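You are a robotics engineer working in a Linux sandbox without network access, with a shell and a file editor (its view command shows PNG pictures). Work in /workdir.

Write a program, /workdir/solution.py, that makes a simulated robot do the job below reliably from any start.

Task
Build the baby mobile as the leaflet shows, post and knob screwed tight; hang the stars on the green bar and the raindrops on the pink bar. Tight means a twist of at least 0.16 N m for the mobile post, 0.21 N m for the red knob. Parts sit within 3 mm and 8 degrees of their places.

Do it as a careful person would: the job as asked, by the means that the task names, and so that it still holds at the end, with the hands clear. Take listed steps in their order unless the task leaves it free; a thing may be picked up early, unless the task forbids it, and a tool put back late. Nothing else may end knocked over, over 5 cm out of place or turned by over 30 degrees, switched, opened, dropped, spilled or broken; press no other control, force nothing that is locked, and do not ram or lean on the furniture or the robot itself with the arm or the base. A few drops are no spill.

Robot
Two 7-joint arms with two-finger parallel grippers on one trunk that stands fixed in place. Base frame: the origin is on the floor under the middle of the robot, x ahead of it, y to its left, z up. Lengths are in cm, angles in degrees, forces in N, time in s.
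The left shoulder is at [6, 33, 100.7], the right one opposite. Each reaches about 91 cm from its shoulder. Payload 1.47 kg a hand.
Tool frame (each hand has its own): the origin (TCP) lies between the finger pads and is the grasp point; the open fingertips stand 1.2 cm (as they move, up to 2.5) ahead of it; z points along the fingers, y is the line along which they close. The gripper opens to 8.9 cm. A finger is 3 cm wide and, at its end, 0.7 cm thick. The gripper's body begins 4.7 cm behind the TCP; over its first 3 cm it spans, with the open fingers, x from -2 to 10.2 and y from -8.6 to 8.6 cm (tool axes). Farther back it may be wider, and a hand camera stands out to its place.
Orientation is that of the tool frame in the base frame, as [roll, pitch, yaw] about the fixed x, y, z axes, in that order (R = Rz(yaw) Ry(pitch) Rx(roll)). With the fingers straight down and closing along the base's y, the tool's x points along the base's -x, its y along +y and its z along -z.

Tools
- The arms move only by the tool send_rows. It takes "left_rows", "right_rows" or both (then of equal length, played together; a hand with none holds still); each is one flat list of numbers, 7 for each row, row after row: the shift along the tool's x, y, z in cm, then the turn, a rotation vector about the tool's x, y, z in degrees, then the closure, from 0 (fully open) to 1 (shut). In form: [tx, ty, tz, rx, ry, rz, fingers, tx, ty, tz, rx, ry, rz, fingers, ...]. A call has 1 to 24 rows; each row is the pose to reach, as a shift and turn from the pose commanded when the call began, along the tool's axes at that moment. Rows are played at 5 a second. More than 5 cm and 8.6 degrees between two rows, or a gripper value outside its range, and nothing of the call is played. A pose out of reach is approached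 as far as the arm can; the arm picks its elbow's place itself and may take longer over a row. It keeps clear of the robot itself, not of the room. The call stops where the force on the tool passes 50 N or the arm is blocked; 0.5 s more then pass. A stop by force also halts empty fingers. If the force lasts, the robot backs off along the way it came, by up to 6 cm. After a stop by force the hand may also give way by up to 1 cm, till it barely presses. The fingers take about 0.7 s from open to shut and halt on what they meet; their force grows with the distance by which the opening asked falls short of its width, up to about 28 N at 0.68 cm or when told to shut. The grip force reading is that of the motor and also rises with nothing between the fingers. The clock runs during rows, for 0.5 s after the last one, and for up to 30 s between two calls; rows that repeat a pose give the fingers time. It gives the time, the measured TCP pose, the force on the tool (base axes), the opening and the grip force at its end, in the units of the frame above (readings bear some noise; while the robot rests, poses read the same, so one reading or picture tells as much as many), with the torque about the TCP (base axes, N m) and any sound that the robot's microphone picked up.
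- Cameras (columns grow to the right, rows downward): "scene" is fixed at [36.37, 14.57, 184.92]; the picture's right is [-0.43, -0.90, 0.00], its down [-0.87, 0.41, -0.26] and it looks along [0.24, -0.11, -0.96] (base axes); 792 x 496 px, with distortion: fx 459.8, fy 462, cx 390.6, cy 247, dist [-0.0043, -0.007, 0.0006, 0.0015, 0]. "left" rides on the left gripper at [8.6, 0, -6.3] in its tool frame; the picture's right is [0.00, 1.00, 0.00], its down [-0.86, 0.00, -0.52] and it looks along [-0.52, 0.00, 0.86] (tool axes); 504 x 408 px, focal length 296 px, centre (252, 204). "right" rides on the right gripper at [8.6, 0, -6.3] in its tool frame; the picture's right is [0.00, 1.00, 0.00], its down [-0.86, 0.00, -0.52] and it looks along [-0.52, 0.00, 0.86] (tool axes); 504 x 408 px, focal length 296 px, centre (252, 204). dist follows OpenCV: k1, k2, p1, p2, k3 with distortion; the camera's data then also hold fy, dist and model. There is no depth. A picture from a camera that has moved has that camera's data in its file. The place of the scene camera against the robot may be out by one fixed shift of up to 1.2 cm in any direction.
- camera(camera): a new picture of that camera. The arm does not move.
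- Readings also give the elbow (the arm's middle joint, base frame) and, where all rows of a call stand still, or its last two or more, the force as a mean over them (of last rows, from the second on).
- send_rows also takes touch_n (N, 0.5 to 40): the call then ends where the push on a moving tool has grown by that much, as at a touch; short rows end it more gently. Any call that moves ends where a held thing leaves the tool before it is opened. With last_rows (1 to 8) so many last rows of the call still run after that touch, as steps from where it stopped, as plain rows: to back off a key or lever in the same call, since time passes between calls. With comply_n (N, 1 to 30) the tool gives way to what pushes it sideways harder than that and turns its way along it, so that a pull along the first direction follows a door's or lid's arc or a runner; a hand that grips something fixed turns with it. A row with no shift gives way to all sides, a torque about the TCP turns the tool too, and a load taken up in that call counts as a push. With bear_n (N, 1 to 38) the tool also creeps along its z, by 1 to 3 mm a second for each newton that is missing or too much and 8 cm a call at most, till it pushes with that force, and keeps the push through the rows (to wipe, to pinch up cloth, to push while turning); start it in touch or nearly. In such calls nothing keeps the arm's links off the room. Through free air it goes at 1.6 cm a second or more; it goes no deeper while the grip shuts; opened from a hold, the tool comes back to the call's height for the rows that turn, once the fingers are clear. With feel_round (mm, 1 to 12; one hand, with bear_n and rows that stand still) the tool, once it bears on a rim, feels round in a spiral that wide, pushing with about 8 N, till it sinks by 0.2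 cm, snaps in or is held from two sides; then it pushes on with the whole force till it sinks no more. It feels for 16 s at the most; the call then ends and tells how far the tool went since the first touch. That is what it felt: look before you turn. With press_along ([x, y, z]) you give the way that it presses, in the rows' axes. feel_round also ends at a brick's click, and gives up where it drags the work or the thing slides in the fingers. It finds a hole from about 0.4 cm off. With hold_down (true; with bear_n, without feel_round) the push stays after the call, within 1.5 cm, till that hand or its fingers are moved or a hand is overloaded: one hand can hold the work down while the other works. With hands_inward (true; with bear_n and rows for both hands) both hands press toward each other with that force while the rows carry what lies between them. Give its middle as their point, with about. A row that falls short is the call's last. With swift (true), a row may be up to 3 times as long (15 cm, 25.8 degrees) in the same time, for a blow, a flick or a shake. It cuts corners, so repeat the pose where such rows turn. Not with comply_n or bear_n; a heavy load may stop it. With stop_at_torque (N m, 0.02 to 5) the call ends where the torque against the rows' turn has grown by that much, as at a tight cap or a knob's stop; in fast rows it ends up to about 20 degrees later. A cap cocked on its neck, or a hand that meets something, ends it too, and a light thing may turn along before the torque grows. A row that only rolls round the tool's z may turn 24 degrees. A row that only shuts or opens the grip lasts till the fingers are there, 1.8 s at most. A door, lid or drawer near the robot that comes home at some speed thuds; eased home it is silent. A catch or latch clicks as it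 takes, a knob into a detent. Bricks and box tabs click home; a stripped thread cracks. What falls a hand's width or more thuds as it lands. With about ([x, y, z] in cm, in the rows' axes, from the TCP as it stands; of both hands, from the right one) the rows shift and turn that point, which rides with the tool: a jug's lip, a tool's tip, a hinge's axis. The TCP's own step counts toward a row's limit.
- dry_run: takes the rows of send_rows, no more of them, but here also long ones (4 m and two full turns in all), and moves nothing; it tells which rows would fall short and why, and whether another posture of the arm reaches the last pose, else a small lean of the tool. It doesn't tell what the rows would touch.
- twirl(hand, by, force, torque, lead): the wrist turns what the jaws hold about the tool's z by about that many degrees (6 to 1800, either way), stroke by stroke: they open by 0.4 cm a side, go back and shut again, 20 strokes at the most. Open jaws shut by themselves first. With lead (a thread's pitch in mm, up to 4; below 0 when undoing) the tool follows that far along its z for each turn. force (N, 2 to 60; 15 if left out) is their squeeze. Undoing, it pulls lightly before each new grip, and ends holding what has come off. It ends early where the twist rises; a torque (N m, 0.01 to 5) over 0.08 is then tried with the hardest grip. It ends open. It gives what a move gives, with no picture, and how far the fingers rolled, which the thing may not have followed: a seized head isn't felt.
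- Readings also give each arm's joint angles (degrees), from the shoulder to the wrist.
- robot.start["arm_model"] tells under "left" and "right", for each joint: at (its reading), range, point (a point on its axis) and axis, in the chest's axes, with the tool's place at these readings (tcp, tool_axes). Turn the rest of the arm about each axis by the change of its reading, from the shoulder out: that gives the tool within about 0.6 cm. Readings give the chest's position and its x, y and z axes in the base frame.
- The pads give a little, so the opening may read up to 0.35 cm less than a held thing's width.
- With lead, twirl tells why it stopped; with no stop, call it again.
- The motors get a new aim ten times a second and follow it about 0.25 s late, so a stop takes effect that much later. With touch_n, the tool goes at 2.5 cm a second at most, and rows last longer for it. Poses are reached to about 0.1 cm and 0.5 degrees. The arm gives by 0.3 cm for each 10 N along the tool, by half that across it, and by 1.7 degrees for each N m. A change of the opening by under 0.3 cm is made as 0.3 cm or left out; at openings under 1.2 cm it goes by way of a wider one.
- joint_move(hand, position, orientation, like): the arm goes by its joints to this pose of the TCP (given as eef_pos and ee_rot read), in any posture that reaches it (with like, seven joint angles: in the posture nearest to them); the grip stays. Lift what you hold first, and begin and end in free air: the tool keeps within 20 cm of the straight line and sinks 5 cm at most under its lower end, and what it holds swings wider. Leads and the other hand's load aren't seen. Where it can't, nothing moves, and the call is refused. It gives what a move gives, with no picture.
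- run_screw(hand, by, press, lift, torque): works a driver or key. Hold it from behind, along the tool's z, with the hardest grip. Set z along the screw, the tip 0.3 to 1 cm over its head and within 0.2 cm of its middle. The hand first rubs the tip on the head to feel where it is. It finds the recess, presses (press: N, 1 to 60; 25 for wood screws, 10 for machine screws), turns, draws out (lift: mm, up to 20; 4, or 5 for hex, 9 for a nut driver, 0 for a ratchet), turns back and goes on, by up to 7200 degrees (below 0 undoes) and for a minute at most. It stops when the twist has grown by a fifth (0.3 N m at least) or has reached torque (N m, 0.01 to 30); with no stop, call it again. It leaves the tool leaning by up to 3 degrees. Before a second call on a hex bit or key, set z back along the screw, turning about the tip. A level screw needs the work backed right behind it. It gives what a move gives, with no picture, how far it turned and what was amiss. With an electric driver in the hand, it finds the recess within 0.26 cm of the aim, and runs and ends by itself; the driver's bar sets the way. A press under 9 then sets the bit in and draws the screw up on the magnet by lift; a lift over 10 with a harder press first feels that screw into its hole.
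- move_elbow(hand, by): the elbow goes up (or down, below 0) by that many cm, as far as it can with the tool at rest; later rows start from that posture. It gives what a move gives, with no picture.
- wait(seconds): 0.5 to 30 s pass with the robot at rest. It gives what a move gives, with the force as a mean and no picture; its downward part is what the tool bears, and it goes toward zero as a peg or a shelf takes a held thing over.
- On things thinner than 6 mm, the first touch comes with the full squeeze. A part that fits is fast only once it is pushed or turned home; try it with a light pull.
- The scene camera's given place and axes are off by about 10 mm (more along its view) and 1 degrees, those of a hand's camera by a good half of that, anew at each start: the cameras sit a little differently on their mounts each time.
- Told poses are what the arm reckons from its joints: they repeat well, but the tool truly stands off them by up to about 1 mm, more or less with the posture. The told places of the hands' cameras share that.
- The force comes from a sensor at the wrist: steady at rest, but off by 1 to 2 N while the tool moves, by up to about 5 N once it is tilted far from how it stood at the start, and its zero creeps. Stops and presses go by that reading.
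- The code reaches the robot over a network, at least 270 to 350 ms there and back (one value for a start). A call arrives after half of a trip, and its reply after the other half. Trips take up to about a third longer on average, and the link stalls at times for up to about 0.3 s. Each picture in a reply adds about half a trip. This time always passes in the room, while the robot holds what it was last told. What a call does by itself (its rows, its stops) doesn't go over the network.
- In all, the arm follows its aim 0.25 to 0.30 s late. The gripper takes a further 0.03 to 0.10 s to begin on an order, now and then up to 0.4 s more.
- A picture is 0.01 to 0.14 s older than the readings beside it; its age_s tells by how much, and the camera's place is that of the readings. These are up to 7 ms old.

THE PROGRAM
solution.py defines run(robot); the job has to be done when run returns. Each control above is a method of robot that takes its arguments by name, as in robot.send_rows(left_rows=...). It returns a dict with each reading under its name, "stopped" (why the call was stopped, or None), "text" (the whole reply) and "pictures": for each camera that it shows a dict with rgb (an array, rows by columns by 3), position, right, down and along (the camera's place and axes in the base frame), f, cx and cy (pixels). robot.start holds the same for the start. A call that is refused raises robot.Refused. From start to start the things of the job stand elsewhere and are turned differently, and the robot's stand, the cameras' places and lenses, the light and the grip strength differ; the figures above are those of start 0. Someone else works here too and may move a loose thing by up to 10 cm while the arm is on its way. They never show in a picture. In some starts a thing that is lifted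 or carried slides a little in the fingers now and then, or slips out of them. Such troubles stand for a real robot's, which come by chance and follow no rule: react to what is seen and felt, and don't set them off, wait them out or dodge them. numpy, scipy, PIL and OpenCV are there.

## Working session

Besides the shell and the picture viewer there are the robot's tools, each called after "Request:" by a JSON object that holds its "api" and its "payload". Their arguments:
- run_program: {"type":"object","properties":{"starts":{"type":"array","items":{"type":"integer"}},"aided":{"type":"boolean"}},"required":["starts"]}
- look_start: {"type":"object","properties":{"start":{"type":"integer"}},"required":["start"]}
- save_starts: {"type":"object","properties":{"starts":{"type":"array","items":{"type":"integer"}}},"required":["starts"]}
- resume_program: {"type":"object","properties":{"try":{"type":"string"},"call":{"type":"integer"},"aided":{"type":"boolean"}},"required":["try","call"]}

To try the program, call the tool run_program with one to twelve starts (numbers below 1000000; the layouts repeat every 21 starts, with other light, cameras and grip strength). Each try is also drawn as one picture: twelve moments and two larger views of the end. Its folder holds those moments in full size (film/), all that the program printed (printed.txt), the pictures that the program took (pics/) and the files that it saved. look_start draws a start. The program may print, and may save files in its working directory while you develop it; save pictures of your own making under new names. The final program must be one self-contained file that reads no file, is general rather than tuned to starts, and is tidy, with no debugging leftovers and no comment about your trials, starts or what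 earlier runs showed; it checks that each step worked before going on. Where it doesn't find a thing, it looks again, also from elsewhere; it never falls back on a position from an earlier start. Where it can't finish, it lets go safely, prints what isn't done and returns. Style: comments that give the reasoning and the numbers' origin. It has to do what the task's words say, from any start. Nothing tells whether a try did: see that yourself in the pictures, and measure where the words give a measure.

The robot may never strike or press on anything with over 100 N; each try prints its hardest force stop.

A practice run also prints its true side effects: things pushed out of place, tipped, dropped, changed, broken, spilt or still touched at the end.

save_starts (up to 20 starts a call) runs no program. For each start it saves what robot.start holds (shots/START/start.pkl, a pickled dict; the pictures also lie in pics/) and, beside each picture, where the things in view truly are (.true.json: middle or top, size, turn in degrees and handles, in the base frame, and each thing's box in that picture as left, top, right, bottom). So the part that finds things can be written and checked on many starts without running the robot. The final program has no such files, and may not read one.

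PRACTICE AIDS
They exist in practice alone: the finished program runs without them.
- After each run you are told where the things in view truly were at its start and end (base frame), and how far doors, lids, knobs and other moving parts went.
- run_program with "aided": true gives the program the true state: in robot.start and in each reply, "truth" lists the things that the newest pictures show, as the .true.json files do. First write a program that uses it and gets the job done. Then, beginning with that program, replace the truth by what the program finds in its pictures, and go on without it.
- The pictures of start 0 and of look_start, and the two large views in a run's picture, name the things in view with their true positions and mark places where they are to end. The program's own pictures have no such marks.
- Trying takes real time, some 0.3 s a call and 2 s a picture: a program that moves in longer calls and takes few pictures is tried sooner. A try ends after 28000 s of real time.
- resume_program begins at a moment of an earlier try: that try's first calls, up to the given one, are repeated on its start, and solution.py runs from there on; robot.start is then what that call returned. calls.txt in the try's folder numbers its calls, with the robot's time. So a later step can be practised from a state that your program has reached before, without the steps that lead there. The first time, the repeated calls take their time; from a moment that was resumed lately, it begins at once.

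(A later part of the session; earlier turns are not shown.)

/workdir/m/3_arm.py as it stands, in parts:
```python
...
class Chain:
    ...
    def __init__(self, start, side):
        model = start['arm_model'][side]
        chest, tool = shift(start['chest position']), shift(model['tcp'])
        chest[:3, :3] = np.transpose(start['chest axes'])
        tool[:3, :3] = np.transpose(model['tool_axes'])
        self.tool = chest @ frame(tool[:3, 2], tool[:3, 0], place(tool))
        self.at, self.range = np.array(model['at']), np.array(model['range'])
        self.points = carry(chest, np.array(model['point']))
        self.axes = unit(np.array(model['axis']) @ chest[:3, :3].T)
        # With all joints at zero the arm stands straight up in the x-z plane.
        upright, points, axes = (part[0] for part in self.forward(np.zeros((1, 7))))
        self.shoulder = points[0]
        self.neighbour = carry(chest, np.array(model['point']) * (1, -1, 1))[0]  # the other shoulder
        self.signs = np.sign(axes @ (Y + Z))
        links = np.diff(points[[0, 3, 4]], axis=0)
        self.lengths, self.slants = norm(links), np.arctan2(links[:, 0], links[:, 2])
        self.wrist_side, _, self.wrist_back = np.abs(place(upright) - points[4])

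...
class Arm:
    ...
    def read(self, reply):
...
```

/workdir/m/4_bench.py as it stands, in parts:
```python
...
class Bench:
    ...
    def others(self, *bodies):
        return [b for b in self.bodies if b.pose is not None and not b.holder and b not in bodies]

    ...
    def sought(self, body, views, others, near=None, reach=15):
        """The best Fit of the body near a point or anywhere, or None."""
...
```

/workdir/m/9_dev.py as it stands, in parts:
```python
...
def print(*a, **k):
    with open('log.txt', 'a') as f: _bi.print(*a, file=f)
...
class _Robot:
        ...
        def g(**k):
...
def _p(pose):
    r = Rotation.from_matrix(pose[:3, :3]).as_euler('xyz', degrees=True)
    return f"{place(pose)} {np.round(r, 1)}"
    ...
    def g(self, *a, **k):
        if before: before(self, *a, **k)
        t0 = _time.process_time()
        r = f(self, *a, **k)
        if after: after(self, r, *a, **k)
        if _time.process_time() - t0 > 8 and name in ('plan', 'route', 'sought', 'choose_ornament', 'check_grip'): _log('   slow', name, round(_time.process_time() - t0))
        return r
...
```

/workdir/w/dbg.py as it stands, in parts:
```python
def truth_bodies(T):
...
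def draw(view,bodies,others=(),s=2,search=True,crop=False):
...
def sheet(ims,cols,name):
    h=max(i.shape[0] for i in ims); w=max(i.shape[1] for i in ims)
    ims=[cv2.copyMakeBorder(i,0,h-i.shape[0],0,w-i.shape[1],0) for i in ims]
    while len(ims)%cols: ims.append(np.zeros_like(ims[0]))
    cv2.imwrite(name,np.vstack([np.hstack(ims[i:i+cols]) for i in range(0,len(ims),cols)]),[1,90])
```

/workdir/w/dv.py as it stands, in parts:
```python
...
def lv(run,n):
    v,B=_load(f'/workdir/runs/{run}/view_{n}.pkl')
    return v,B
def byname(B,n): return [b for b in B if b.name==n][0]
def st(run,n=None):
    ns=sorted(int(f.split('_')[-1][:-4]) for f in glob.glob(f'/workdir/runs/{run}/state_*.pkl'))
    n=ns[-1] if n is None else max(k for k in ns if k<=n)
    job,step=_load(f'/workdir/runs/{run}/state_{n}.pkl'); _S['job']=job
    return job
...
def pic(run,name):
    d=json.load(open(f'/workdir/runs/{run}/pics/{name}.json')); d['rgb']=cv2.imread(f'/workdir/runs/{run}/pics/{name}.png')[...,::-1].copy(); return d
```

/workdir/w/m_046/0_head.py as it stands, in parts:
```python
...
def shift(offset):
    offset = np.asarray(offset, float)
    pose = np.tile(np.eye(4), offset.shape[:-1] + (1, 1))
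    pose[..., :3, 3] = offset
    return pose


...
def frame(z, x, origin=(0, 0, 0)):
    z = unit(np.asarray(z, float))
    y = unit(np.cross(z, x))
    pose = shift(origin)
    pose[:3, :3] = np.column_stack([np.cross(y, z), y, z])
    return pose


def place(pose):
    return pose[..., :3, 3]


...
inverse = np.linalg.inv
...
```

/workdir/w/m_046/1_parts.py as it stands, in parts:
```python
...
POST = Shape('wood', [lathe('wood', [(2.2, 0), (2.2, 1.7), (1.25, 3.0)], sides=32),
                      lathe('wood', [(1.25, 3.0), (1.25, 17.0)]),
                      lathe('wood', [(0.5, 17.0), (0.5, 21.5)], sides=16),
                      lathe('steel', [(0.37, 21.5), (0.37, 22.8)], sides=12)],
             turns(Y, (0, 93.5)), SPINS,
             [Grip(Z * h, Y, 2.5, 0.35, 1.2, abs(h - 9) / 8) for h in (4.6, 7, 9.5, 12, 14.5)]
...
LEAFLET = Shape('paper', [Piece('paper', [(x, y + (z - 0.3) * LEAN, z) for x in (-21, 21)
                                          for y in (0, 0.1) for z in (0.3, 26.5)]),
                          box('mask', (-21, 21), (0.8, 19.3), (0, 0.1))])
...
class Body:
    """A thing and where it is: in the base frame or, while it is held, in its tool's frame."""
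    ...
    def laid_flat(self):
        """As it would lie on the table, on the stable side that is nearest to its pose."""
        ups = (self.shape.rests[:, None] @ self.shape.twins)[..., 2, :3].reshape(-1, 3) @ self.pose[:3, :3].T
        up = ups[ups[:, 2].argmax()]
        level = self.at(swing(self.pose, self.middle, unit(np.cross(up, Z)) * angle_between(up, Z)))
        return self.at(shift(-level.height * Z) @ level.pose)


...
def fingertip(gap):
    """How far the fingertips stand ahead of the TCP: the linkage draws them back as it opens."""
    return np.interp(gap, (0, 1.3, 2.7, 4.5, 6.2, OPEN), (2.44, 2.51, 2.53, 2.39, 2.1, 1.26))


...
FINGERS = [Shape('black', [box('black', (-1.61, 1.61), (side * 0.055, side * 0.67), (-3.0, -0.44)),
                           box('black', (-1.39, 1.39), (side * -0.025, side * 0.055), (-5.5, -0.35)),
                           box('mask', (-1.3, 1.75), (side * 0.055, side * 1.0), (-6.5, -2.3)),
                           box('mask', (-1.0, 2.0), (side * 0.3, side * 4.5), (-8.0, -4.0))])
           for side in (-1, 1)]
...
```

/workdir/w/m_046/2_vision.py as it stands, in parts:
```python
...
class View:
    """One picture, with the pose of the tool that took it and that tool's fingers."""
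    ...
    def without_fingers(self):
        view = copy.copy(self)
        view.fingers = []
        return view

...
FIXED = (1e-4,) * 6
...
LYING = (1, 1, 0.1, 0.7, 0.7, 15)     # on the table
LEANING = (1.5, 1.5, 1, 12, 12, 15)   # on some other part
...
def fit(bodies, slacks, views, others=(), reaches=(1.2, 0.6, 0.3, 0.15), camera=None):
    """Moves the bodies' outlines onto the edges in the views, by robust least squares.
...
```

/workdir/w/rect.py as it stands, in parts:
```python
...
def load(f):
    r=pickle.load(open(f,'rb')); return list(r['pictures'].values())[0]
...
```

View /workdir/runs/050_start199/film.png

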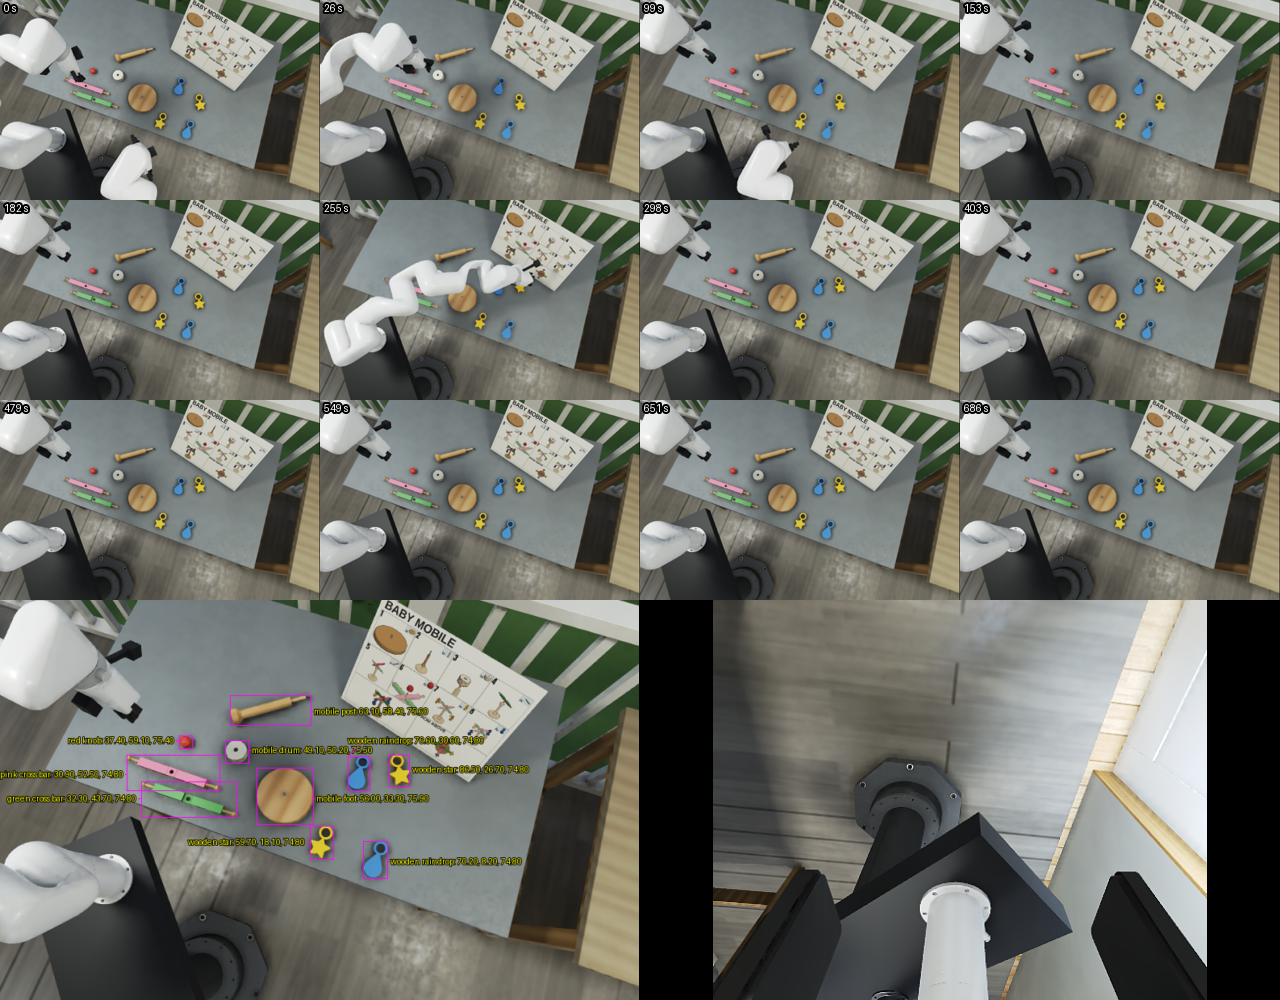

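```bash
cd /workdir; sed -n 1,90p runs/050_start199/log.txt | cut -c1-220
```

```text
[0 0s] === STEP 0 survey 
[23 43s]    slow sought 8
[23 43s]    slow sought 9
[48 113s]   believe foot True sup 0.96 n 487 [56.05 33.27 74.8 ] [ 1.2  1.3 -0.6]  err [ 0.09 -0.07  0.75] tyaw -139.0 ttilt 0
[48 113s]   believe green bar True sup 0.95 n 838 [32.18 43.67 75.43] [  0.    0.4 -43.8]  err [-0.12 -0.03  0.63] tyaw -44.0 ttilt 0
[48 113s]   believe pink bar True sup 0.95 n 794 [30.84 52.49 75.41] [ -0.2  -0.1 135.7]  err [-0.06 -0.01  0.61] tyaw -44.0 ttilt 0
[48 113s]   believe post True sup 0.93 n 333 [51.92 60.09 76.71] [-179.9   85.4  173.6]  err [0.11 0.39 0.2 ] tyaw -7.0 ttilt 94
[48 113s]   believe star True sup 0.89 n 89 [83.24 20.56 74.76] [ 0.1  0.1 70.5]  err [ 0.25  0.14 -0.03] tyaw -19.0 ttilt 90
[48 113s]   believe star True sup 0.88 n 256 [61.63 19.78 74.8 ] [ 0.1  0.3 41.2]  err [0.16 0.12 0.02] tyaw -49.0 ttilt 90
[48 113s]   believe raindrop True sup 0.96 n 173 [72.59 10.16 74.81] [ 0.1  0.3 41.4]  err [ 0.16 -0.01  0.03] tyaw -48.0 ttilt 90
[48 113s]   believe raindrop True sup 0.88 n 88 [79.79 32.34 74.82] [ 0.1 -0.  46. ]  err [ 1.12 -0.4   0.01] tyaw -44.0 ttilt 90
[48 113s]   believe knob True sup 0.95 n 167 [37.34 59.14 75.93] [0. 0. 5.]  err [-0.06  0.04  0.53] tyaw -72.0 ttilt 0
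[48 113s]   believe drum True sup 0.90 n 461 [49.17 50.27 75.9 ] [ 0.2 -0.2  0.2]  err [0.07 0.07 0.4 ] tyaw 175.0 ttilt 0
Done: looking round.
[48 113s] === STEP 1 find_rest 
Done: finding the parts.
[48 113s] === STEP 2 place_foot 
Done: placing the foot.
[48 113s] === STEP 3 make_room 
[48 113s] clear_away star  
[48 113s] move_aside star  
[48 113s] take left star 
[55 159s]   believe star True sup 0.87 n 172 [82.67 20.29 74.86] [ 0.  -0.1 71.6]  err [-0.27 -0.15  0.06] tyaw -19.0 ttilt 90
[55 159s]   believe raindrop True sup 0.95 n 165 [78.24 32.81 74.88] [ 0.1 -0.2 46.8]  err [-0.4   0.04  0.07] tyaw -44.0 ttilt 90
[58 163s]   believe star True sup 0.85 n 333 [82.65 20.25 75.56] [-1.  -2.  71.5]  err [-0.3  -0.18  0.68] tyaw -19.0 ttilt 90
[63 172s]   grip left False 0.00/3.6 20.9 [82.36 19.73 78.44] [179.8 -32.3  41.5] F [ 0.6 -1.2  6.3]
[63 172s] TROUBLE the fingers did not get the star < take < move_aside < clear_away < make_room
Trying again: the fingers did not get the star.
[63 172s] withdraw left
[65 177s] withdraw right
[65 177s] === STEP 3 make_room 
[65 177s] clear_away star  
[65 177s] find star
[74 197s]   believe star True sup 0.81 n 278 [82.61 21.3  75.63] [-0.  -0.2 71.4]  err [-0.25  0.16  0.82] tyaw -19.0 ttilt 90
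[74 197s] move_aside star  
[74 197s] take left star 
[79 211s]   believe star True sup 0.80 n 145 [82.6  21.82 75.58] [-0.1 -0.4 71.5]  err [-0.25  0.68  0.76] tyaw -19.0 ttilt 90
[82 216s]   believe star True sup 0.83 n 96 [87.12 29.73 74.85] [-0.  -0.1 74.4]  err [-0.02  0.76  0.05] tyaw -16.0 ttilt 90
[82 216s] TROUBLE the star cannot be taken as planned < take < move_aside < clear_away < make_room
Trying again: the star cannot be taken as planned.
[82 216s] withdraw left
[83 221s] withdraw right
[83 221s] === STEP 3 make_room 
[83 221s] clear_away star  
[83 221s] find star
[92 242s]   believe star True sup 0.84 n 212 [86.88 29.13 75.7 ] [ 1.  -1.2 73.5]  err [-0.29  0.17  0.85] tyaw -16.0 ttilt 90
[92 242s] move_aside star  
[92 242s] push star left  
[96 253s]   believe star False sup 0.00 n 0 [86.88 29.13 74.8 ] [-0.   0.  73.5]  err [-0.29  0.17  0.  ] tyaw -16.0 ttilt 90
[96 253s] TROUBLE the star is not where it was < sight < push < free < free < move_aside < clear_away < make_room
Trying again: the star is not where it was.
[96 253s] withdraw left
[98 258s] withdraw right
[98 258s] === STEP 3 make_room 
[98 258s] clear_away star  
[98 258s] find star
[106 275s]   believe star True sup 0.82 n 210 [86.91 29.13 75.71] [ 2.3 -0.4 73.1]  err [-0.27  0.17  0.9 ] tyaw -16.0 ttilt 90
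[106 275s] move_aside star  
[106 275s] push star left  
[110 286s]   believe star False sup 0.00 n 0 [86.91 29.13 74.8 ] [ 0.  -0.  73.1]  err [-0.27  0.17  0.  ] tyaw -16.0 ttilt 90
[110 286s] TROUBLE the star is not where it was < sight < push < free < free < move_aside < clear_away < make_room
Trying again: the star is not where it was.
[110 286s] withdraw left
[112 291s] withdraw right
[112 291s] === STEP 3 make_room 
[112 291s] clear_away star  
[112 291s] find star
[121 310s]   believe star True sup 0.82 n 206 [86.83 29.12 75.71] [ 1.5 -0.7 72.8]  err [-0.36  0.17  0.88] tyaw -16.0 ttilt 90
[121 310s] move_aside star  
[121 310s] push star left  
[125 322s]   believe star False sup 0.00 n 0 [86.83 29.12 74.8 ] [ 0.   0.  72.8]  err [-0.36  0.17  0.  ] tyaw -16.0 ttilt 90
[125 322s] TROUBLE the star is not where it was < sight < push < free < free < move_aside < clear_away < make_room
Trying again: the star is not where it was.
[125 322s] withdraw left
[127 326s] withdraw right
[127 326s] === STEP 3 make_room 
[127 326s] clear_away star  
[127 326s] find star
[135 344s]   believe star True sup 0.83 n 202 [86.85 29.13 75.68] [ 3.2  0.  73.1]  err [-0.33  0.17  0.88] tyaw -16.0 ttilt 90
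[135 344s] move_aside star  
[135 344s] push star left  
[139 356s]   believe star False sup 0.00 n 0 [86.85 29.13 74.8 ] [-0.   0.  73.1]  err [-0.33  0.17  0.  ] tyaw -16.0 ttilt 90
[139 356s] TROUBLE the star is not where it was < sight < push < free < free < move_aside < clear_away < make_room
Trying again: the star is not where it was.
[139 356s] withdraw left
[141 360s] withdraw right
[141 360s] === STEP 3 make_room 
[141 360s] clear_away star  
[141 360s] find star
[150 380s]   believe star True sup 0.85 n 218 [86.8  29.16 75.71] [ 0.6 -1.2 73.6]  err [-0.36  0.2   0.85] tyaw -16.0 ttilt 90
```

```bash
cd /workdir; cat w/dv.py; ls runs/050_start199/ | grep view | sort -t_ -k2 -n | head -20; ls runs/050_start199/pics | head -30
```

```text
import sys,glob,pickle,os,json,time
sys.path.insert(0,'/workdir')
exec(''.join(open(f).read() for f in sorted(glob.glob('/workdir/m/[0-9]*.py'))))
exec(open('/workdir/w/dbg.py').read())
def lv(run,n):
    v,B=_load(f'/workdir/runs/{run}/view_{n}.pkl')
    return v,B
def byname(B,n): return [b for b in B if b.name==n][0]
def st(run,n=None):
    ns=sorted(int(f.split('_')[-1][:-4]) for f in glob.glob(f'/workdir/runs/{run}/state_*.pkl'))
    n=ns[-1] if n is None else max(k for k in ns if k<=n)
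    job,step=_load(f'/workdir/runs/{run}/state_{n}.pkl'); _S['job']=job
    return job
import builtins; print=builtins.print
def _log(*a): pass
def pic(run,name):
    d=json.load(open(f'/workdir/runs/{run}/pics/{name}.json')); d['rgb']=cv2.imread(f'/workdir/runs/{run}/pics/{name}.png')[...,::-1].copy(); return d
view_7.pkl
view_11.pkl
view_17.pkl
view_23.pkl
view_30.pkl
view_36.pkl
view_42.pkl
view_48.pkl
view_55.pkl
view_58.pkl
view_70.pkl
view_74.pkl
view_79.pkl
view_82.pkl
view_89.pkl
view_92.pkl
view_96.pkl
view_103.pkl
view_106.pkl
view_110.pkl
000_left.json
000_left.png
000_right.json
000_right.png
000_scene.json
000_scene.png
004_scene.json
004_scene.png
009_left.json
009_left.png
014_left.json
014_left.png
021_left.json
021_left.png
028_left.json
028_left.png
037_right.json
037_right.png
045_right.json
045_right.png
052_right.json
052_right.png
059_right.json
059_right.png
068_left.json
068_left.png
072_left.json
072_left.png
083_scene.json
083_scene.png
```

```bash
cd /workdir; cat w/dbg.py | head -50; cat > /tmp/a.py <<'E'
exec(open('/workdir/w/dv.py').read())
run='050_start199'
job=st(run,48)
for a in job.arms: print(a.side,_p(a.camera.error))
print('scene',_p(job.scene_camera.error))
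for r in sorted(glob.glob('/workdir/runs/050_*')):
    j=st(r.split('/')[-1],60); print(r[-8:],[_p(a.camera.error) for a in j.arms])
E
OMP_NUM_THREADS=1 python /tmp/a.py
```

```text
def truth_bodies(T):
    out=[]
    for t in T:
        n=t['name']; c=np.array(t['centre'],float); yaw=t['yaw']
        if 'foot' in n: b=Body('foot',FOOT,shift([c[0],c[1],t['foot_top_z'][0]]))
        elif 'post' in n: b=Body('post',POST,shift(c)@turn(Z*yaw)@turn(Y*(93.5 if t['tilt']==94 else t['tilt']))@shift(-11.4*Z))
        elif 'drum' in n: b=Body('drum',DRUM,shift(c))
        elif 'knob' in n: b=Body('knob',KNOB,shift(c))
        elif 'green' in n: b=Body('green',GREEN,shift(c)@turn(Z*yaw))
        elif 'pink' in n: b=Body('pink',PINK,shift(c)@turn(Z*yaw))
        elif 'star' in n: b=Body('star',STAR,shift(c)@turn(Z*(yaw+90))@shift(X*2.4))
        elif 'rain' in n: b=Body('drop',RAINDROP,shift(c)@turn(Z*(yaw+90))@shift(X*2.97))
        elif 'leaf' in n: b=Body('leaflet',LEAFLET,shift([c[0],c[1],TABLE])@turn(Z*yaw)@shift(-Y*9.65))
        out.append(b)
    return out
def draw(view,bodies,others=(),s=2,search=True,crop=False):
    im=cv2.resize(np.clip(view.rgb*128,0,255).astype(np.uint8)[:,:,::-1],None,fx=s,fy=s,interpolation=cv2.INTER_CUBIC).copy()
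    allp=[]
    for b in bodies:
        o=Outline(view,b,[x for x in (*bodies,*others) if x is not b])
        if not len(o.edges): continue
        l,px,n=o.projected(); l,n,off,m=o.search(0.15); sc=view.matrix[0,0]/l[:,2]; allp.append(px)
        ag=m*ramp(np.abs(off)-0.04*sc,2,1)
        for p,a in zip(px,ag): cv2.circle(im,tuple(int(round(v*8)) for v in (p+.5)*s-.5),8,(255,255,0) if a>.5 else (255,0,255),-1,shift=3)
    if crop and allp:
        P=np.vstack(allp)*s; a=np.maximum(P.min(0)-25,0).astype(int); b=(P.max(0)+25).astype(int); im=im[a[1]:b[1],a[0]:b[0]]
    return im
def sheet(ims,cols,name):
    h=max(i.shape[0] for i in ims); w=max(i.shape[1] for i in ims)
    ims=[cv2.copyMakeBorder(i,0,h-i.shape[0],0,w-i.shape[1],0) for i in ims]
    while len(ims)%cols: ims.append(np.zeros_like(ims[0]))
    cv2.imwrite(name,np.vstack([np.hstack(ims[i:i+cols]) for i in range(0,len(ims),cols)]),[1,90])
left [ 0.3   0.61 -1.22] [ 0.6 -0.1 -0.1]
right [-0.2   0.21  1.02] [ 0.3 -0.1 -0.2]
scene [ 0.44  0.59 -1.45] [ 0.3 -1.1 -0.1]
start189 ['[-0.3   0.25  0.63] [ 0.1 -0.1  0.4]', '[-0.75 -0.28 -0.13] [-0.1 -0.7  0.2]']
start190 ['[ 0.97 -0.29 -0.05] [-0.1  0.2 -0.3]', '[ 0.32 -0.05 -0.2 ] [ 0.  -0.3 -0.2]']
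start191 ['[-0.72 -0.2  -0.23] [-0.4 -0.4 -0.2]', '[-0.08  0.37 -0.11] [-0.6 -0.1 -0.1]']
start192 ['[ 0.29 -0.29  0.97] [0.1 0.3 0.3]', '[-0.36 -0.07  0.12] [ 0.1 -0.5 -0.3]']
start193 ['[-0.16 -0.02 -0.05] [-0.1  0.1  0.5]', '[-0.21  0.32  0.18] [ 0.1 -0.1  0.2]']
start194 ['[-0.34 -0.26 -0.76] [-0.3 -0.3  0.1]', '[-0.51  0.3  -0.74] [-0.1  0.1 -0.3]']
start195 ['[ 0.87 -0.11 -0.74] [ 0.1  0.4 -0.7]', '[ 0.28 -0.16  0.35] [ 0.2  0.1 -0.7]']
start196 ['[-0.16  0.07  0.04] [ 0.1 -0.2 -0.4]', '[ 0.1  -0.47  0.54] [ 0.3 -0.5 -0.4]']
start197 ['[0.02 0.14 0.99] [0.  0.  0.2]', '[ 0.09  0.15 -0.71] [0.1 0.1 0. ]']
start198 ['[-0.22 -0.1  -1.92] [0.  0.1 0.2]', '[ 0.21  0.22 -0.26] [0.3 0.1 0.3]']
start199 ['[ 0.3   0.61 -1.22] [ 0.6 -0.1 -0.1]', '[-0.2   0.21  1.02] [ 0.3 -0.1 -0.2]']
start200 ['[-0.51  0.47  0.51] [0.5 0.3 0.4]', '[ 0.02 -0.07 -0.09] [-0.4 -0.6 -0.1]']
```

```bash
cd /workdir; cat > /tmp/a.py <<'E'
exec(open('/workdir/w/dv.py').read())
run='050_start199'
job=st(run,48)
T={}
for n in (7,11,17,23,30,36,42,48):
    for t in json.load(open(f'/workdir/runs/{run}/truth_{n}.json')): T[t['name']+str(round(t['centre'][1]))]=t
TB=truth_bodies(T.values())
for arm,ns in zip(job.arms,((7,11,17,23),(30,36,42,48))):
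    V=[lv(run,n)[0] for n in ns]
    cam=copy.deepcopy(arm.camera)
    for v in V: v.camera=cam
    print(arm.side,'fitted',_p(cam.error))
    ims=[draw(v.without_fingers(),[b for b in job.others() if b is not job.leaflet]+v.fingers,s=1.3) for v in V]
    B=[b for b in TB if b.shape is not LEAFLET]
    R=fit(B,[FIXED]*len(B),V,(),(2,1.2,0.6,0.3,0.15,0.15),cam)
    print('  from truth',_p(cam.error),[round(r.support,2) for r in R])
    ims+=[draw(v.without_fingers(),B+v.fingers,s=1.3) for v in V]
    cam.error=np.eye(4)
    R=fit(V[0].fingers,[FIXED]*2,[v.without_fingers() for v in V],(),(1.6,1.2,0.6,0.3,0.15),cam)
    print('  fingers only',_p(cam.error),[round(r.support,2) for r in R])
    sheet(ims[:2]+ims[4:6],2,f'/workdir/w/o_{arm.side}.jpg')
E
OMP_NUM_THREADS=1 python /tmp/a.py
```

```text
left fitted [ 0.3   0.61 -1.22] [ 0.6 -0.1 -0.1]
  from truth [ 0.29  0.13 -0.47] [ 0.5 -0.2  0. ] [np.float64(0.94), np.float64(0.92), np.float64(0.93), np.float64(0.92), np.float64(0.91), np.float64(0.71), np.float64(0.92), np.float64(0.95), np.float64(0.94)]
  fingers only [ 0.27  0.11 -0.52] [-0.1  0.1 -0.1] [np.float64(0.75), np.float64(0.84)]
right fitted [-0.2   0.21  1.02] [ 0.3 -0.1 -0.2]
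  from truth [-0.29 -0.08  1.22] [ 0.   0.1 -0.3] [np.float64(0.94), np.float64(0.83), np.float64(0.92), np.float64(0.92), np.float64(0.86), np.float64(0.96), np.float64(0.88), np.float64(0.8), np.float64(0.75)]
  fingers only [-0.19  0.2   1.04] [ 0.2 -0.1 -0.2] [np.float64(0.79), np.float64(0.73)]
```

View /workdir/w/o_left.jpg

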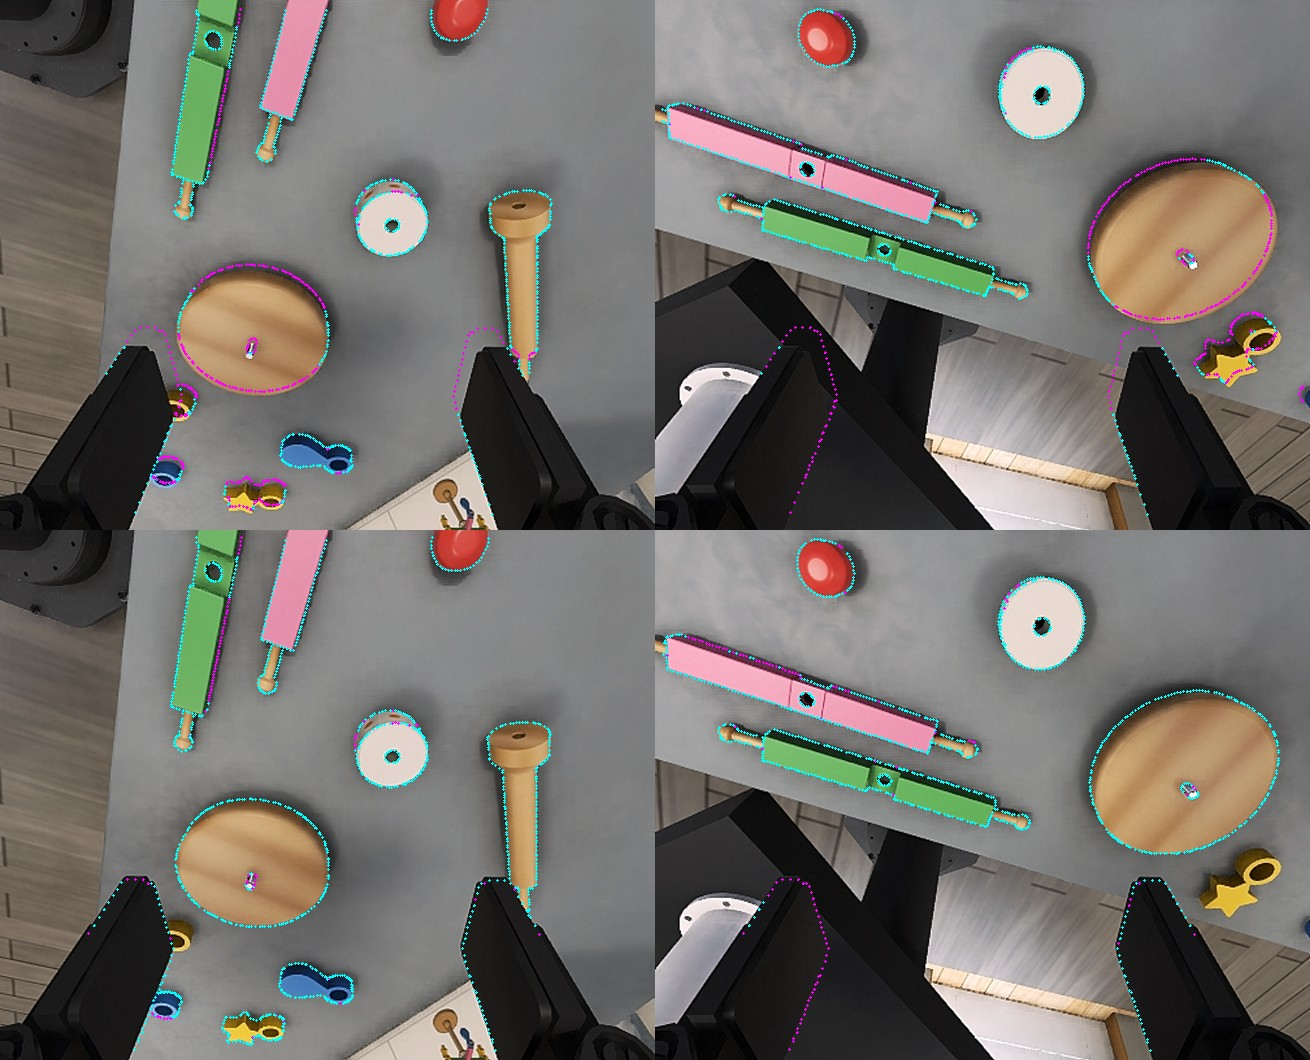

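```bash
cd /workdir; cat > /tmp/a.py <<'E'
exec(open('/workdir/w/dv.py').read())
run='050_start199'
job=st(run,0)
ns=(7,11,17,23)
VB=[lv(run,n) for n in ns]; V=[v for v,b in VB]; B=VB[0][1]
cam=V[0].camera; print(_p(cam.error))
for v in V: v.camera=cam
for b in B: print(b.name,_p(b.pose))
fingers,bare=V[0].fingers,[v.without_fingers() for v in V]
R=fit(fingers,[FIXED]*2,bare,(),(1.6,1.2,0.6,0.3,0.15),cam); print('fingers',_p(cam.error),[round(r.support,2) for r in R])
leaf=byname(B,'leaflet'); seen=[]
job.mobile.pose=byname(B,'foot').pose
for body in B[1:]:
    b=job.mobile if body.name=='foot' else body
    r=job.sought(b,V,seen+[leaf],b.middle,7)
    if r: seen.append(r.body); print(b.name,_p(r.body.pose),round(r.support,2),round(r.good))
slacks=[LEANING if b.shape is POST else LYING for b in seen]
e0=cam.error.copy()
for reaches in ((1.2,),(1.2,0.6),(1.2,0.6,0.3,0.15),(0.6,0.3,0.15)):
    cam.error=e0.copy()
    R=fit(seen+fingers,slacks+[FIXED]*2,bare,(),reaches,camera=cam); print(reaches,_p(cam.error),[round(r.support,2) for r in R])
E
OMP_NUM_THREADS=1 python /tmp/a.py
```

```text
[0. 0. 0.] [0. 0. 0.]
leaflet [93.65 33.86 73.8 ] [  1.1  -0.4 -61.9]
foot [57.53 32.7  74.  ] [ 0.   0.  -1.2]
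green bar [34.24 42.99 74.8 ] [  0.1  -0.2 -44.1]
pink bar [32.98 51.64 74.79] [  0.1  -0.2 -44.7]
post [53.44 58.93 76.3 ] [-180.    86.5  173.3]
star [84.57 20.05 74.8 ] [-0. -0. 71.]
star [63.06 19.34 74.8 ] [ 0. -0. 41.]
raindrop [73.91  9.71 74.8 ] [-0. -0. 41.]
raindrop [80.27 32.22 74.8 ] [ 0.  -0.  46.1]
knob [39.34 58.11 75.4 ] [0.  0.  0.3]
drum [50.84 49.37 75.51] [ 0.  -0.   0.5]
fingers [ 0.27  0.11 -0.52] [-0.1  0.1 -0.1] [np.float64(0.75), np.float64(0.84)]
foot [55.77 33.47 74.86] [2.9 1.8 0.4] 0.78 389
green bar [32.46 43.77 75.68] [  3.5   0.2 136.3] 0.79 699
pink bar [31.04 52.52 75.61] [ -6.2   1.2 135.7] 0.86 726
post [51.5  59.52 77.3 ] [-121.4   81.7 -127.3] 0.8 306
star [84.42 19.95 74.77] [ 0.  -0.  70.4] 0.88 81
star [61.53 19.77 75.39] [ 1.4 -0.8 41.9] 0.88 138
raindrop [73.34  9.62 74.82] [ 0. -0. -5.] 0.46 28
raindrop [79.73 32.5  74.81] [ 0.1 -0.  45.2] 0.9 91
knob [37.5  58.8  75.99] [ 2.8  0.4 -0.3] 0.81 138
drum [48.96 50.15 76.17] [ 0.1 -0.5  2.3] 0.85 433
(1.2,) [ 0.26  0.32 -0.88] [ 0.3 -0.  -0.3] [np.float64(0.91), np.float64(0.89), np.float64(0.88), np.float64(0.95), np.float64(0.9), np.float64(0.88), np.float64(0.49), np.float64(0.86), np.float64(0.95), np.float64(0.86), np.float64(0.45), np.float64(0.44)]
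(1.2, 0.6) [ 0.24  0.41 -0.97] [ 0.4  0.  -0.3] [np.float64(0.94), np.float64(0.94), np.float64(0.95), np.float64(0.96), np.float64(0.9), np.float64(0.91), np.float64(0.46), np.float64(0.91), np.float64(0.95), np.float64(0.92), np.float64(0.42), np.float64(0.47)]
(1.2, 0.6, 0.3, 0.15) [ 0.3   0.61 -1.22] [ 0.6 -0.1 -0.1] [np.float64(0.96), np.float64(0.95), np.float64(0.94), np.float64(0.97), np.float64(0.9), np.float64(0.9), np.float64(0.49), np.float64(0.89), np.float64(0.96), np.float64(0.92), np.float64(0.38), np.float64(0.45)]
(0.6, 0.3, 0.15) [ 0.29  0.59 -1.18] [ 0.6 -0.1 -0.2] [np.float64(0.95), np.float64(0.95), np.float64(0.94), np.float64(0.96), np.float64(0.91), np.float64(0.9), np.float64(0.45), np.float64(0.9), np.float64(0.96), np.float64(0.92), np.float64(0.39), np.float64(0.48)]
```

```bash
cd /workdir; ls runs | sed 's/_.*//' | uniq -c | tr '\n' ' '; cat > w/cal2.py <<'E'
exec(open('/workdir/w/dv.py').read())
def views_of(run,side,cam_told=None):
    fs=sorted(glob.glob(f'/workdir/runs/{run}/pics/*_{side}.json'))[1:5]
    return [pic(run,os.path.basename(f)[:-5]) for f in fs]
def one(run):
    ns=sorted(int(f.split('_')[-1][:-4]) for f in glob.glob(f'/workdir/runs/{run}/state_*.pkl'))
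    if len(ns)<2 or ns[0]!=0: return
    job=st(run,ns[1])
    for arm in job.arms:
        P=views_of(run,arm.side); cam=copy.deepcopy(arm.camera); was=cam.error.copy(); cam.error=np.eye(4)
        V=[]
        for p in P:
            tool=frame(p['along'],p['right'],p['position'])@inverse(cam.told)
            arm.gap=8.88
            fingers=[Body('finger',shape,shift((0,side*arm.gap/2,fingertip(arm.gap))),arm) for shape,side in zip(FINGERS,(-1,1))]
            V.append(View(p,cam,tool,fingers))
        fingers,bare=V[0].fingers,[v.without_fingers() for v in V]
        R0=fit(fingers,[FIXED]*2,bare,(),(1.6,1.2,0.6,0.3,0.15),cam); e0=cam.error.copy()
        seen=[]
        for b in job.others(job.leaflet):
            r=job.sought(b,V,seen+[job.leaflet],b.middle,3)
            if r: seen.append(r.body)
        slacks=[LEANING if b.shape is POST else LYING for b in seen]
        up=sum(b.height>0.25 for b in seen)
        RA=fit(seen+fingers,slacks+[FIXED]*2,bare,camera=cam); eA=cam.error.copy(); cam.error=e0.copy()
        RB=fit([b if b.shape is POST else b.laid_flat() for b in seen]+fingers,slacks+[FIXED]*2,bare,camera=cam); eB=cam.error.copy()
        s=lambda R:np.round([r.support for r in R[-2:]],2)
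        print(run,arm.side[0],'raised',up,'/',len(seen),'fing',s(R0),s(RA),s(RB),'A-B',np.round(place(eA)-place(eB),2),'B-0',np.round(place(eB)-place(e0),2),'med',round(np.median([r.support for r in RB[:-2]]),2),flush=True)
runs=sorted(r.split('/')[-1] for r in glob.glob('/workdir/runs/0[45]*'))[::-1]
for run in runs[int(sys.argv[1])::2][:30]:
    try: one(run)
    except Exception as e: print(run,'ERR',repr(e)[:100])
E
export OMP_NUM_THREADS=1; (python w/cal2.py 0 > w/cal0.txt 2>&1 &); (python w/cal2.py 1 > w/cal1.txt 2>&1 &); sed -n '/STEP 4/,$p' runs/050_start196/log.txt | head -60 | cut -c1-200
```

```text
      1 003       1 004       1 005       1 006       1 007       1 008       1 009       1 010       1 011       1 012       1 013       6 014       1 015       3 016       6 017       1 018       1 019       1 020       1 021       3 022       6 023       1 024       1 025       1 026      10 027      10 028       1 029       1 030       1 031      11 032       1 033       1 034       1 035       1 036       1 037       1 038       1 039       1 040      12 041      12 042      12 043       1 044       1 045      12 046       1 047       1 048      12 049      12 050 [72 178s] === STEP 4 screw post 0.16
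[72 178s] start_thread post
[72 178s] move_aside post 
[72 178s] take left post 
[80 217s]   believe post True sup 0.97 n 191 [51.97  9.64 76.44] [-179.8   86.1  110.9]  err [-0.01  0.    0.08] tyaw -69.0 ttilt 94
[83 221s]   believe post True sup 0.98 n 387 [51.98  9.63 76.48] [-179.5   86.2  111.1]  err [-0.01 -0.01  0.13] tyaw -69.0 ttilt 94
[89 230s]   grip left True 2.48/2.5 23.8 [55.38  0.64 77.19] [-179.8    3.7  -69.4] F [ 0.  -0.3 -0.1]
[92 234s] set_down left 
[93 240s] TROUBLE the post slipped out of the fingers < send < play < travel < go < set_down < move_aside < fetch < start_thread < screw
Trying again: the post slipped out of the fingers.
[93 240s] withdraw left
[95 244s] withdraw right
[95 244s] === STEP 4 screw post 0.16
[95 244s] find post
[105 266s]   believe post None
[111 280s]   believe post None
[118 297s]   believe post None
[124 309s]   believe post None
[130 322s]   believe post None
[136 333s]   believe post None
[142 344s]   believe post None
[148 358s]   believe post None
[154 369s]   believe post None
[164 394s]   believe post None
[170 406s]   believe post None
[177 420s]   believe post None
[183 431s]   believe post None
[190 444s]   believe post None
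[190 444s] TROUBLE the post is nowhere to be seen < find < locate_both < screw
Trying again: the post is nowhere to be seen.
[190 444s] withdraw left
[190 444s] withdraw right
[190 444s] === STEP 4 screw post 0.16
[190 444s] find foot
[202 466s]   believe foot True sup 0.85 n 249 [62.98 11.07 74.03] [0.1 0.2 1. ]  err [-0.02  0.07 -0.02] tyaw 3.0 ttilt 0
[202 466s] find post
[212 489s]   believe post None
[219 507s]   believe post None
[227 524s]   believe post None
[233 535s]   believe post None
[239 546s]   believe post None
[245 558s]   believe post None
[251 569s]   believe post None
[257 581s]   believe post None
[263 594s]   believe post None
[274 623s]   believe post None
[280 634s]   believe post None
[287 649s]   believe post None
[296 663s]   believe post None
[303 678s]   believe post None
[303 678s] TROUBLE the post is nowhere to be seen < find < locate_both < screw
Trying again: the post is nowhere to be seen.
[303 678s] withdraw left
[303 678s] withdraw right
[303 678s] === STEP 4 screw post 0.16
[303 678s] find post
[313 700s]   believe post None
[319 718s]   believe post None
[327 733s]   believe post None
[333 745s]   believe post None
```

View /workdir/runs/050_start196/film.png

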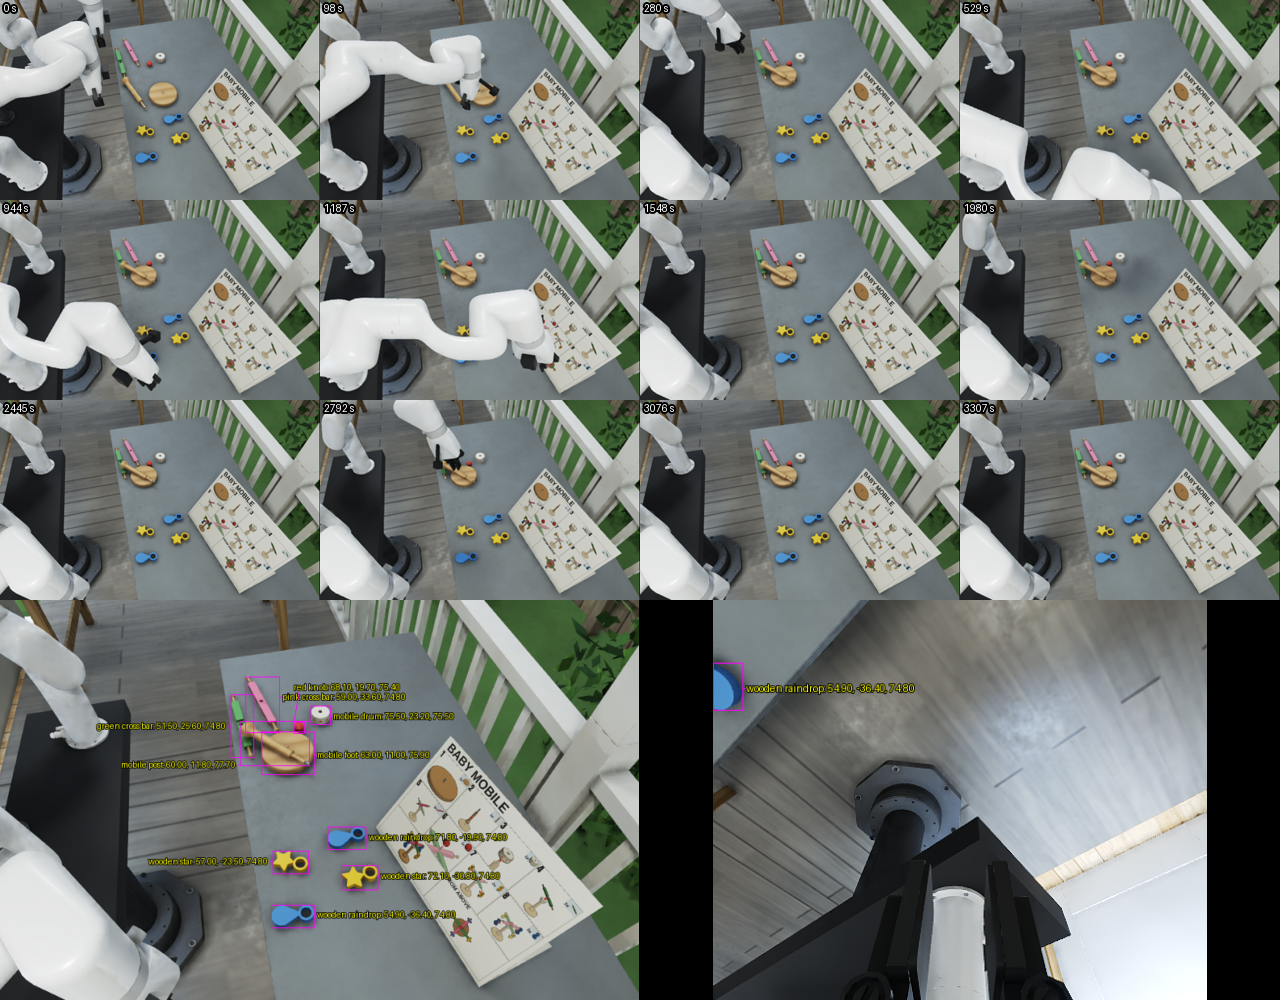

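```bash
cd /workdir; cat > /tmp/a.py <<'E'
exec(open('/workdir/w/dv.py').read())
run='050_start196'
ns=sorted(int(g.split('_')[-1][:-4]) for g in glob.glob(f'/workdir/runs/{run}/view_*.pkl'))
ns=[n for n in ns if 95<n<=112]+[n for n in ns if 190<n<=212]
print(ns)
ims=[]
for n in ns[:6]:
    v,B=lv(run,n); ims.append(draw(v,[byname(B,'foot')],s=1))
    print([t for t in json.load(open(f'/workdir/runs/{run}/truth_{n}.json')) if 'post' in t['name']])
sheet(ims,3,'/workdir/w/o.jpg')
E
OMP_NUM_THREADS=1 python /tmp/a.py; cat w/cal0.txt w/cal1.txt
```

```text
[102, 105, 108, 111, 198, 202, 208, 212]
[{'name': 'mobile post', 'centre': [60.0, 11.8, 77.7], 'size': [4.4, 4.4, 22.8], 'yaw': 41.0, 'tilt': 91, 'foot_top_z': [75.0, 80.3]}]
[{'name': 'mobile post', 'centre': [60.0, 11.8, 77.7], 'size': [4.4, 4.4, 22.8], 'yaw': 41.0, 'tilt': 91, 'foot_top_z': [75.0, 80.3]}]
[{'name': 'mobile post', 'centre': [60.0, 11.8, 77.7], 'size': [4.4, 4.4, 22.8], 'yaw': 41.0, 'tilt': 91, 'foot_top_z': [75.0, 80.3]}]
[{'name': 'mobile post', 'centre': [60.0, 11.8, 77.7], 'size': [4.4, 4.4, 22.8], 'yaw': 41.0, 'tilt': 91, 'foot_top_z': [75.0, 80.3]}]
[{'name': 'mobile post', 'centre': [60.0, 11.8, 77.7], 'size': [4.4, 4.4, 22.8], 'yaw': 41.0, 'tilt': 91, 'foot_top_z': [75.0, 80.3]}]
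[{'name': 'mobile post', 'centre': [60.0, 11.8, 77.7], 'size': [4.4, 4.4, 22.8], 'yaw': 41.0, 'tilt': 91, 'foot_top_z': [75.0, 80.3]}]
```

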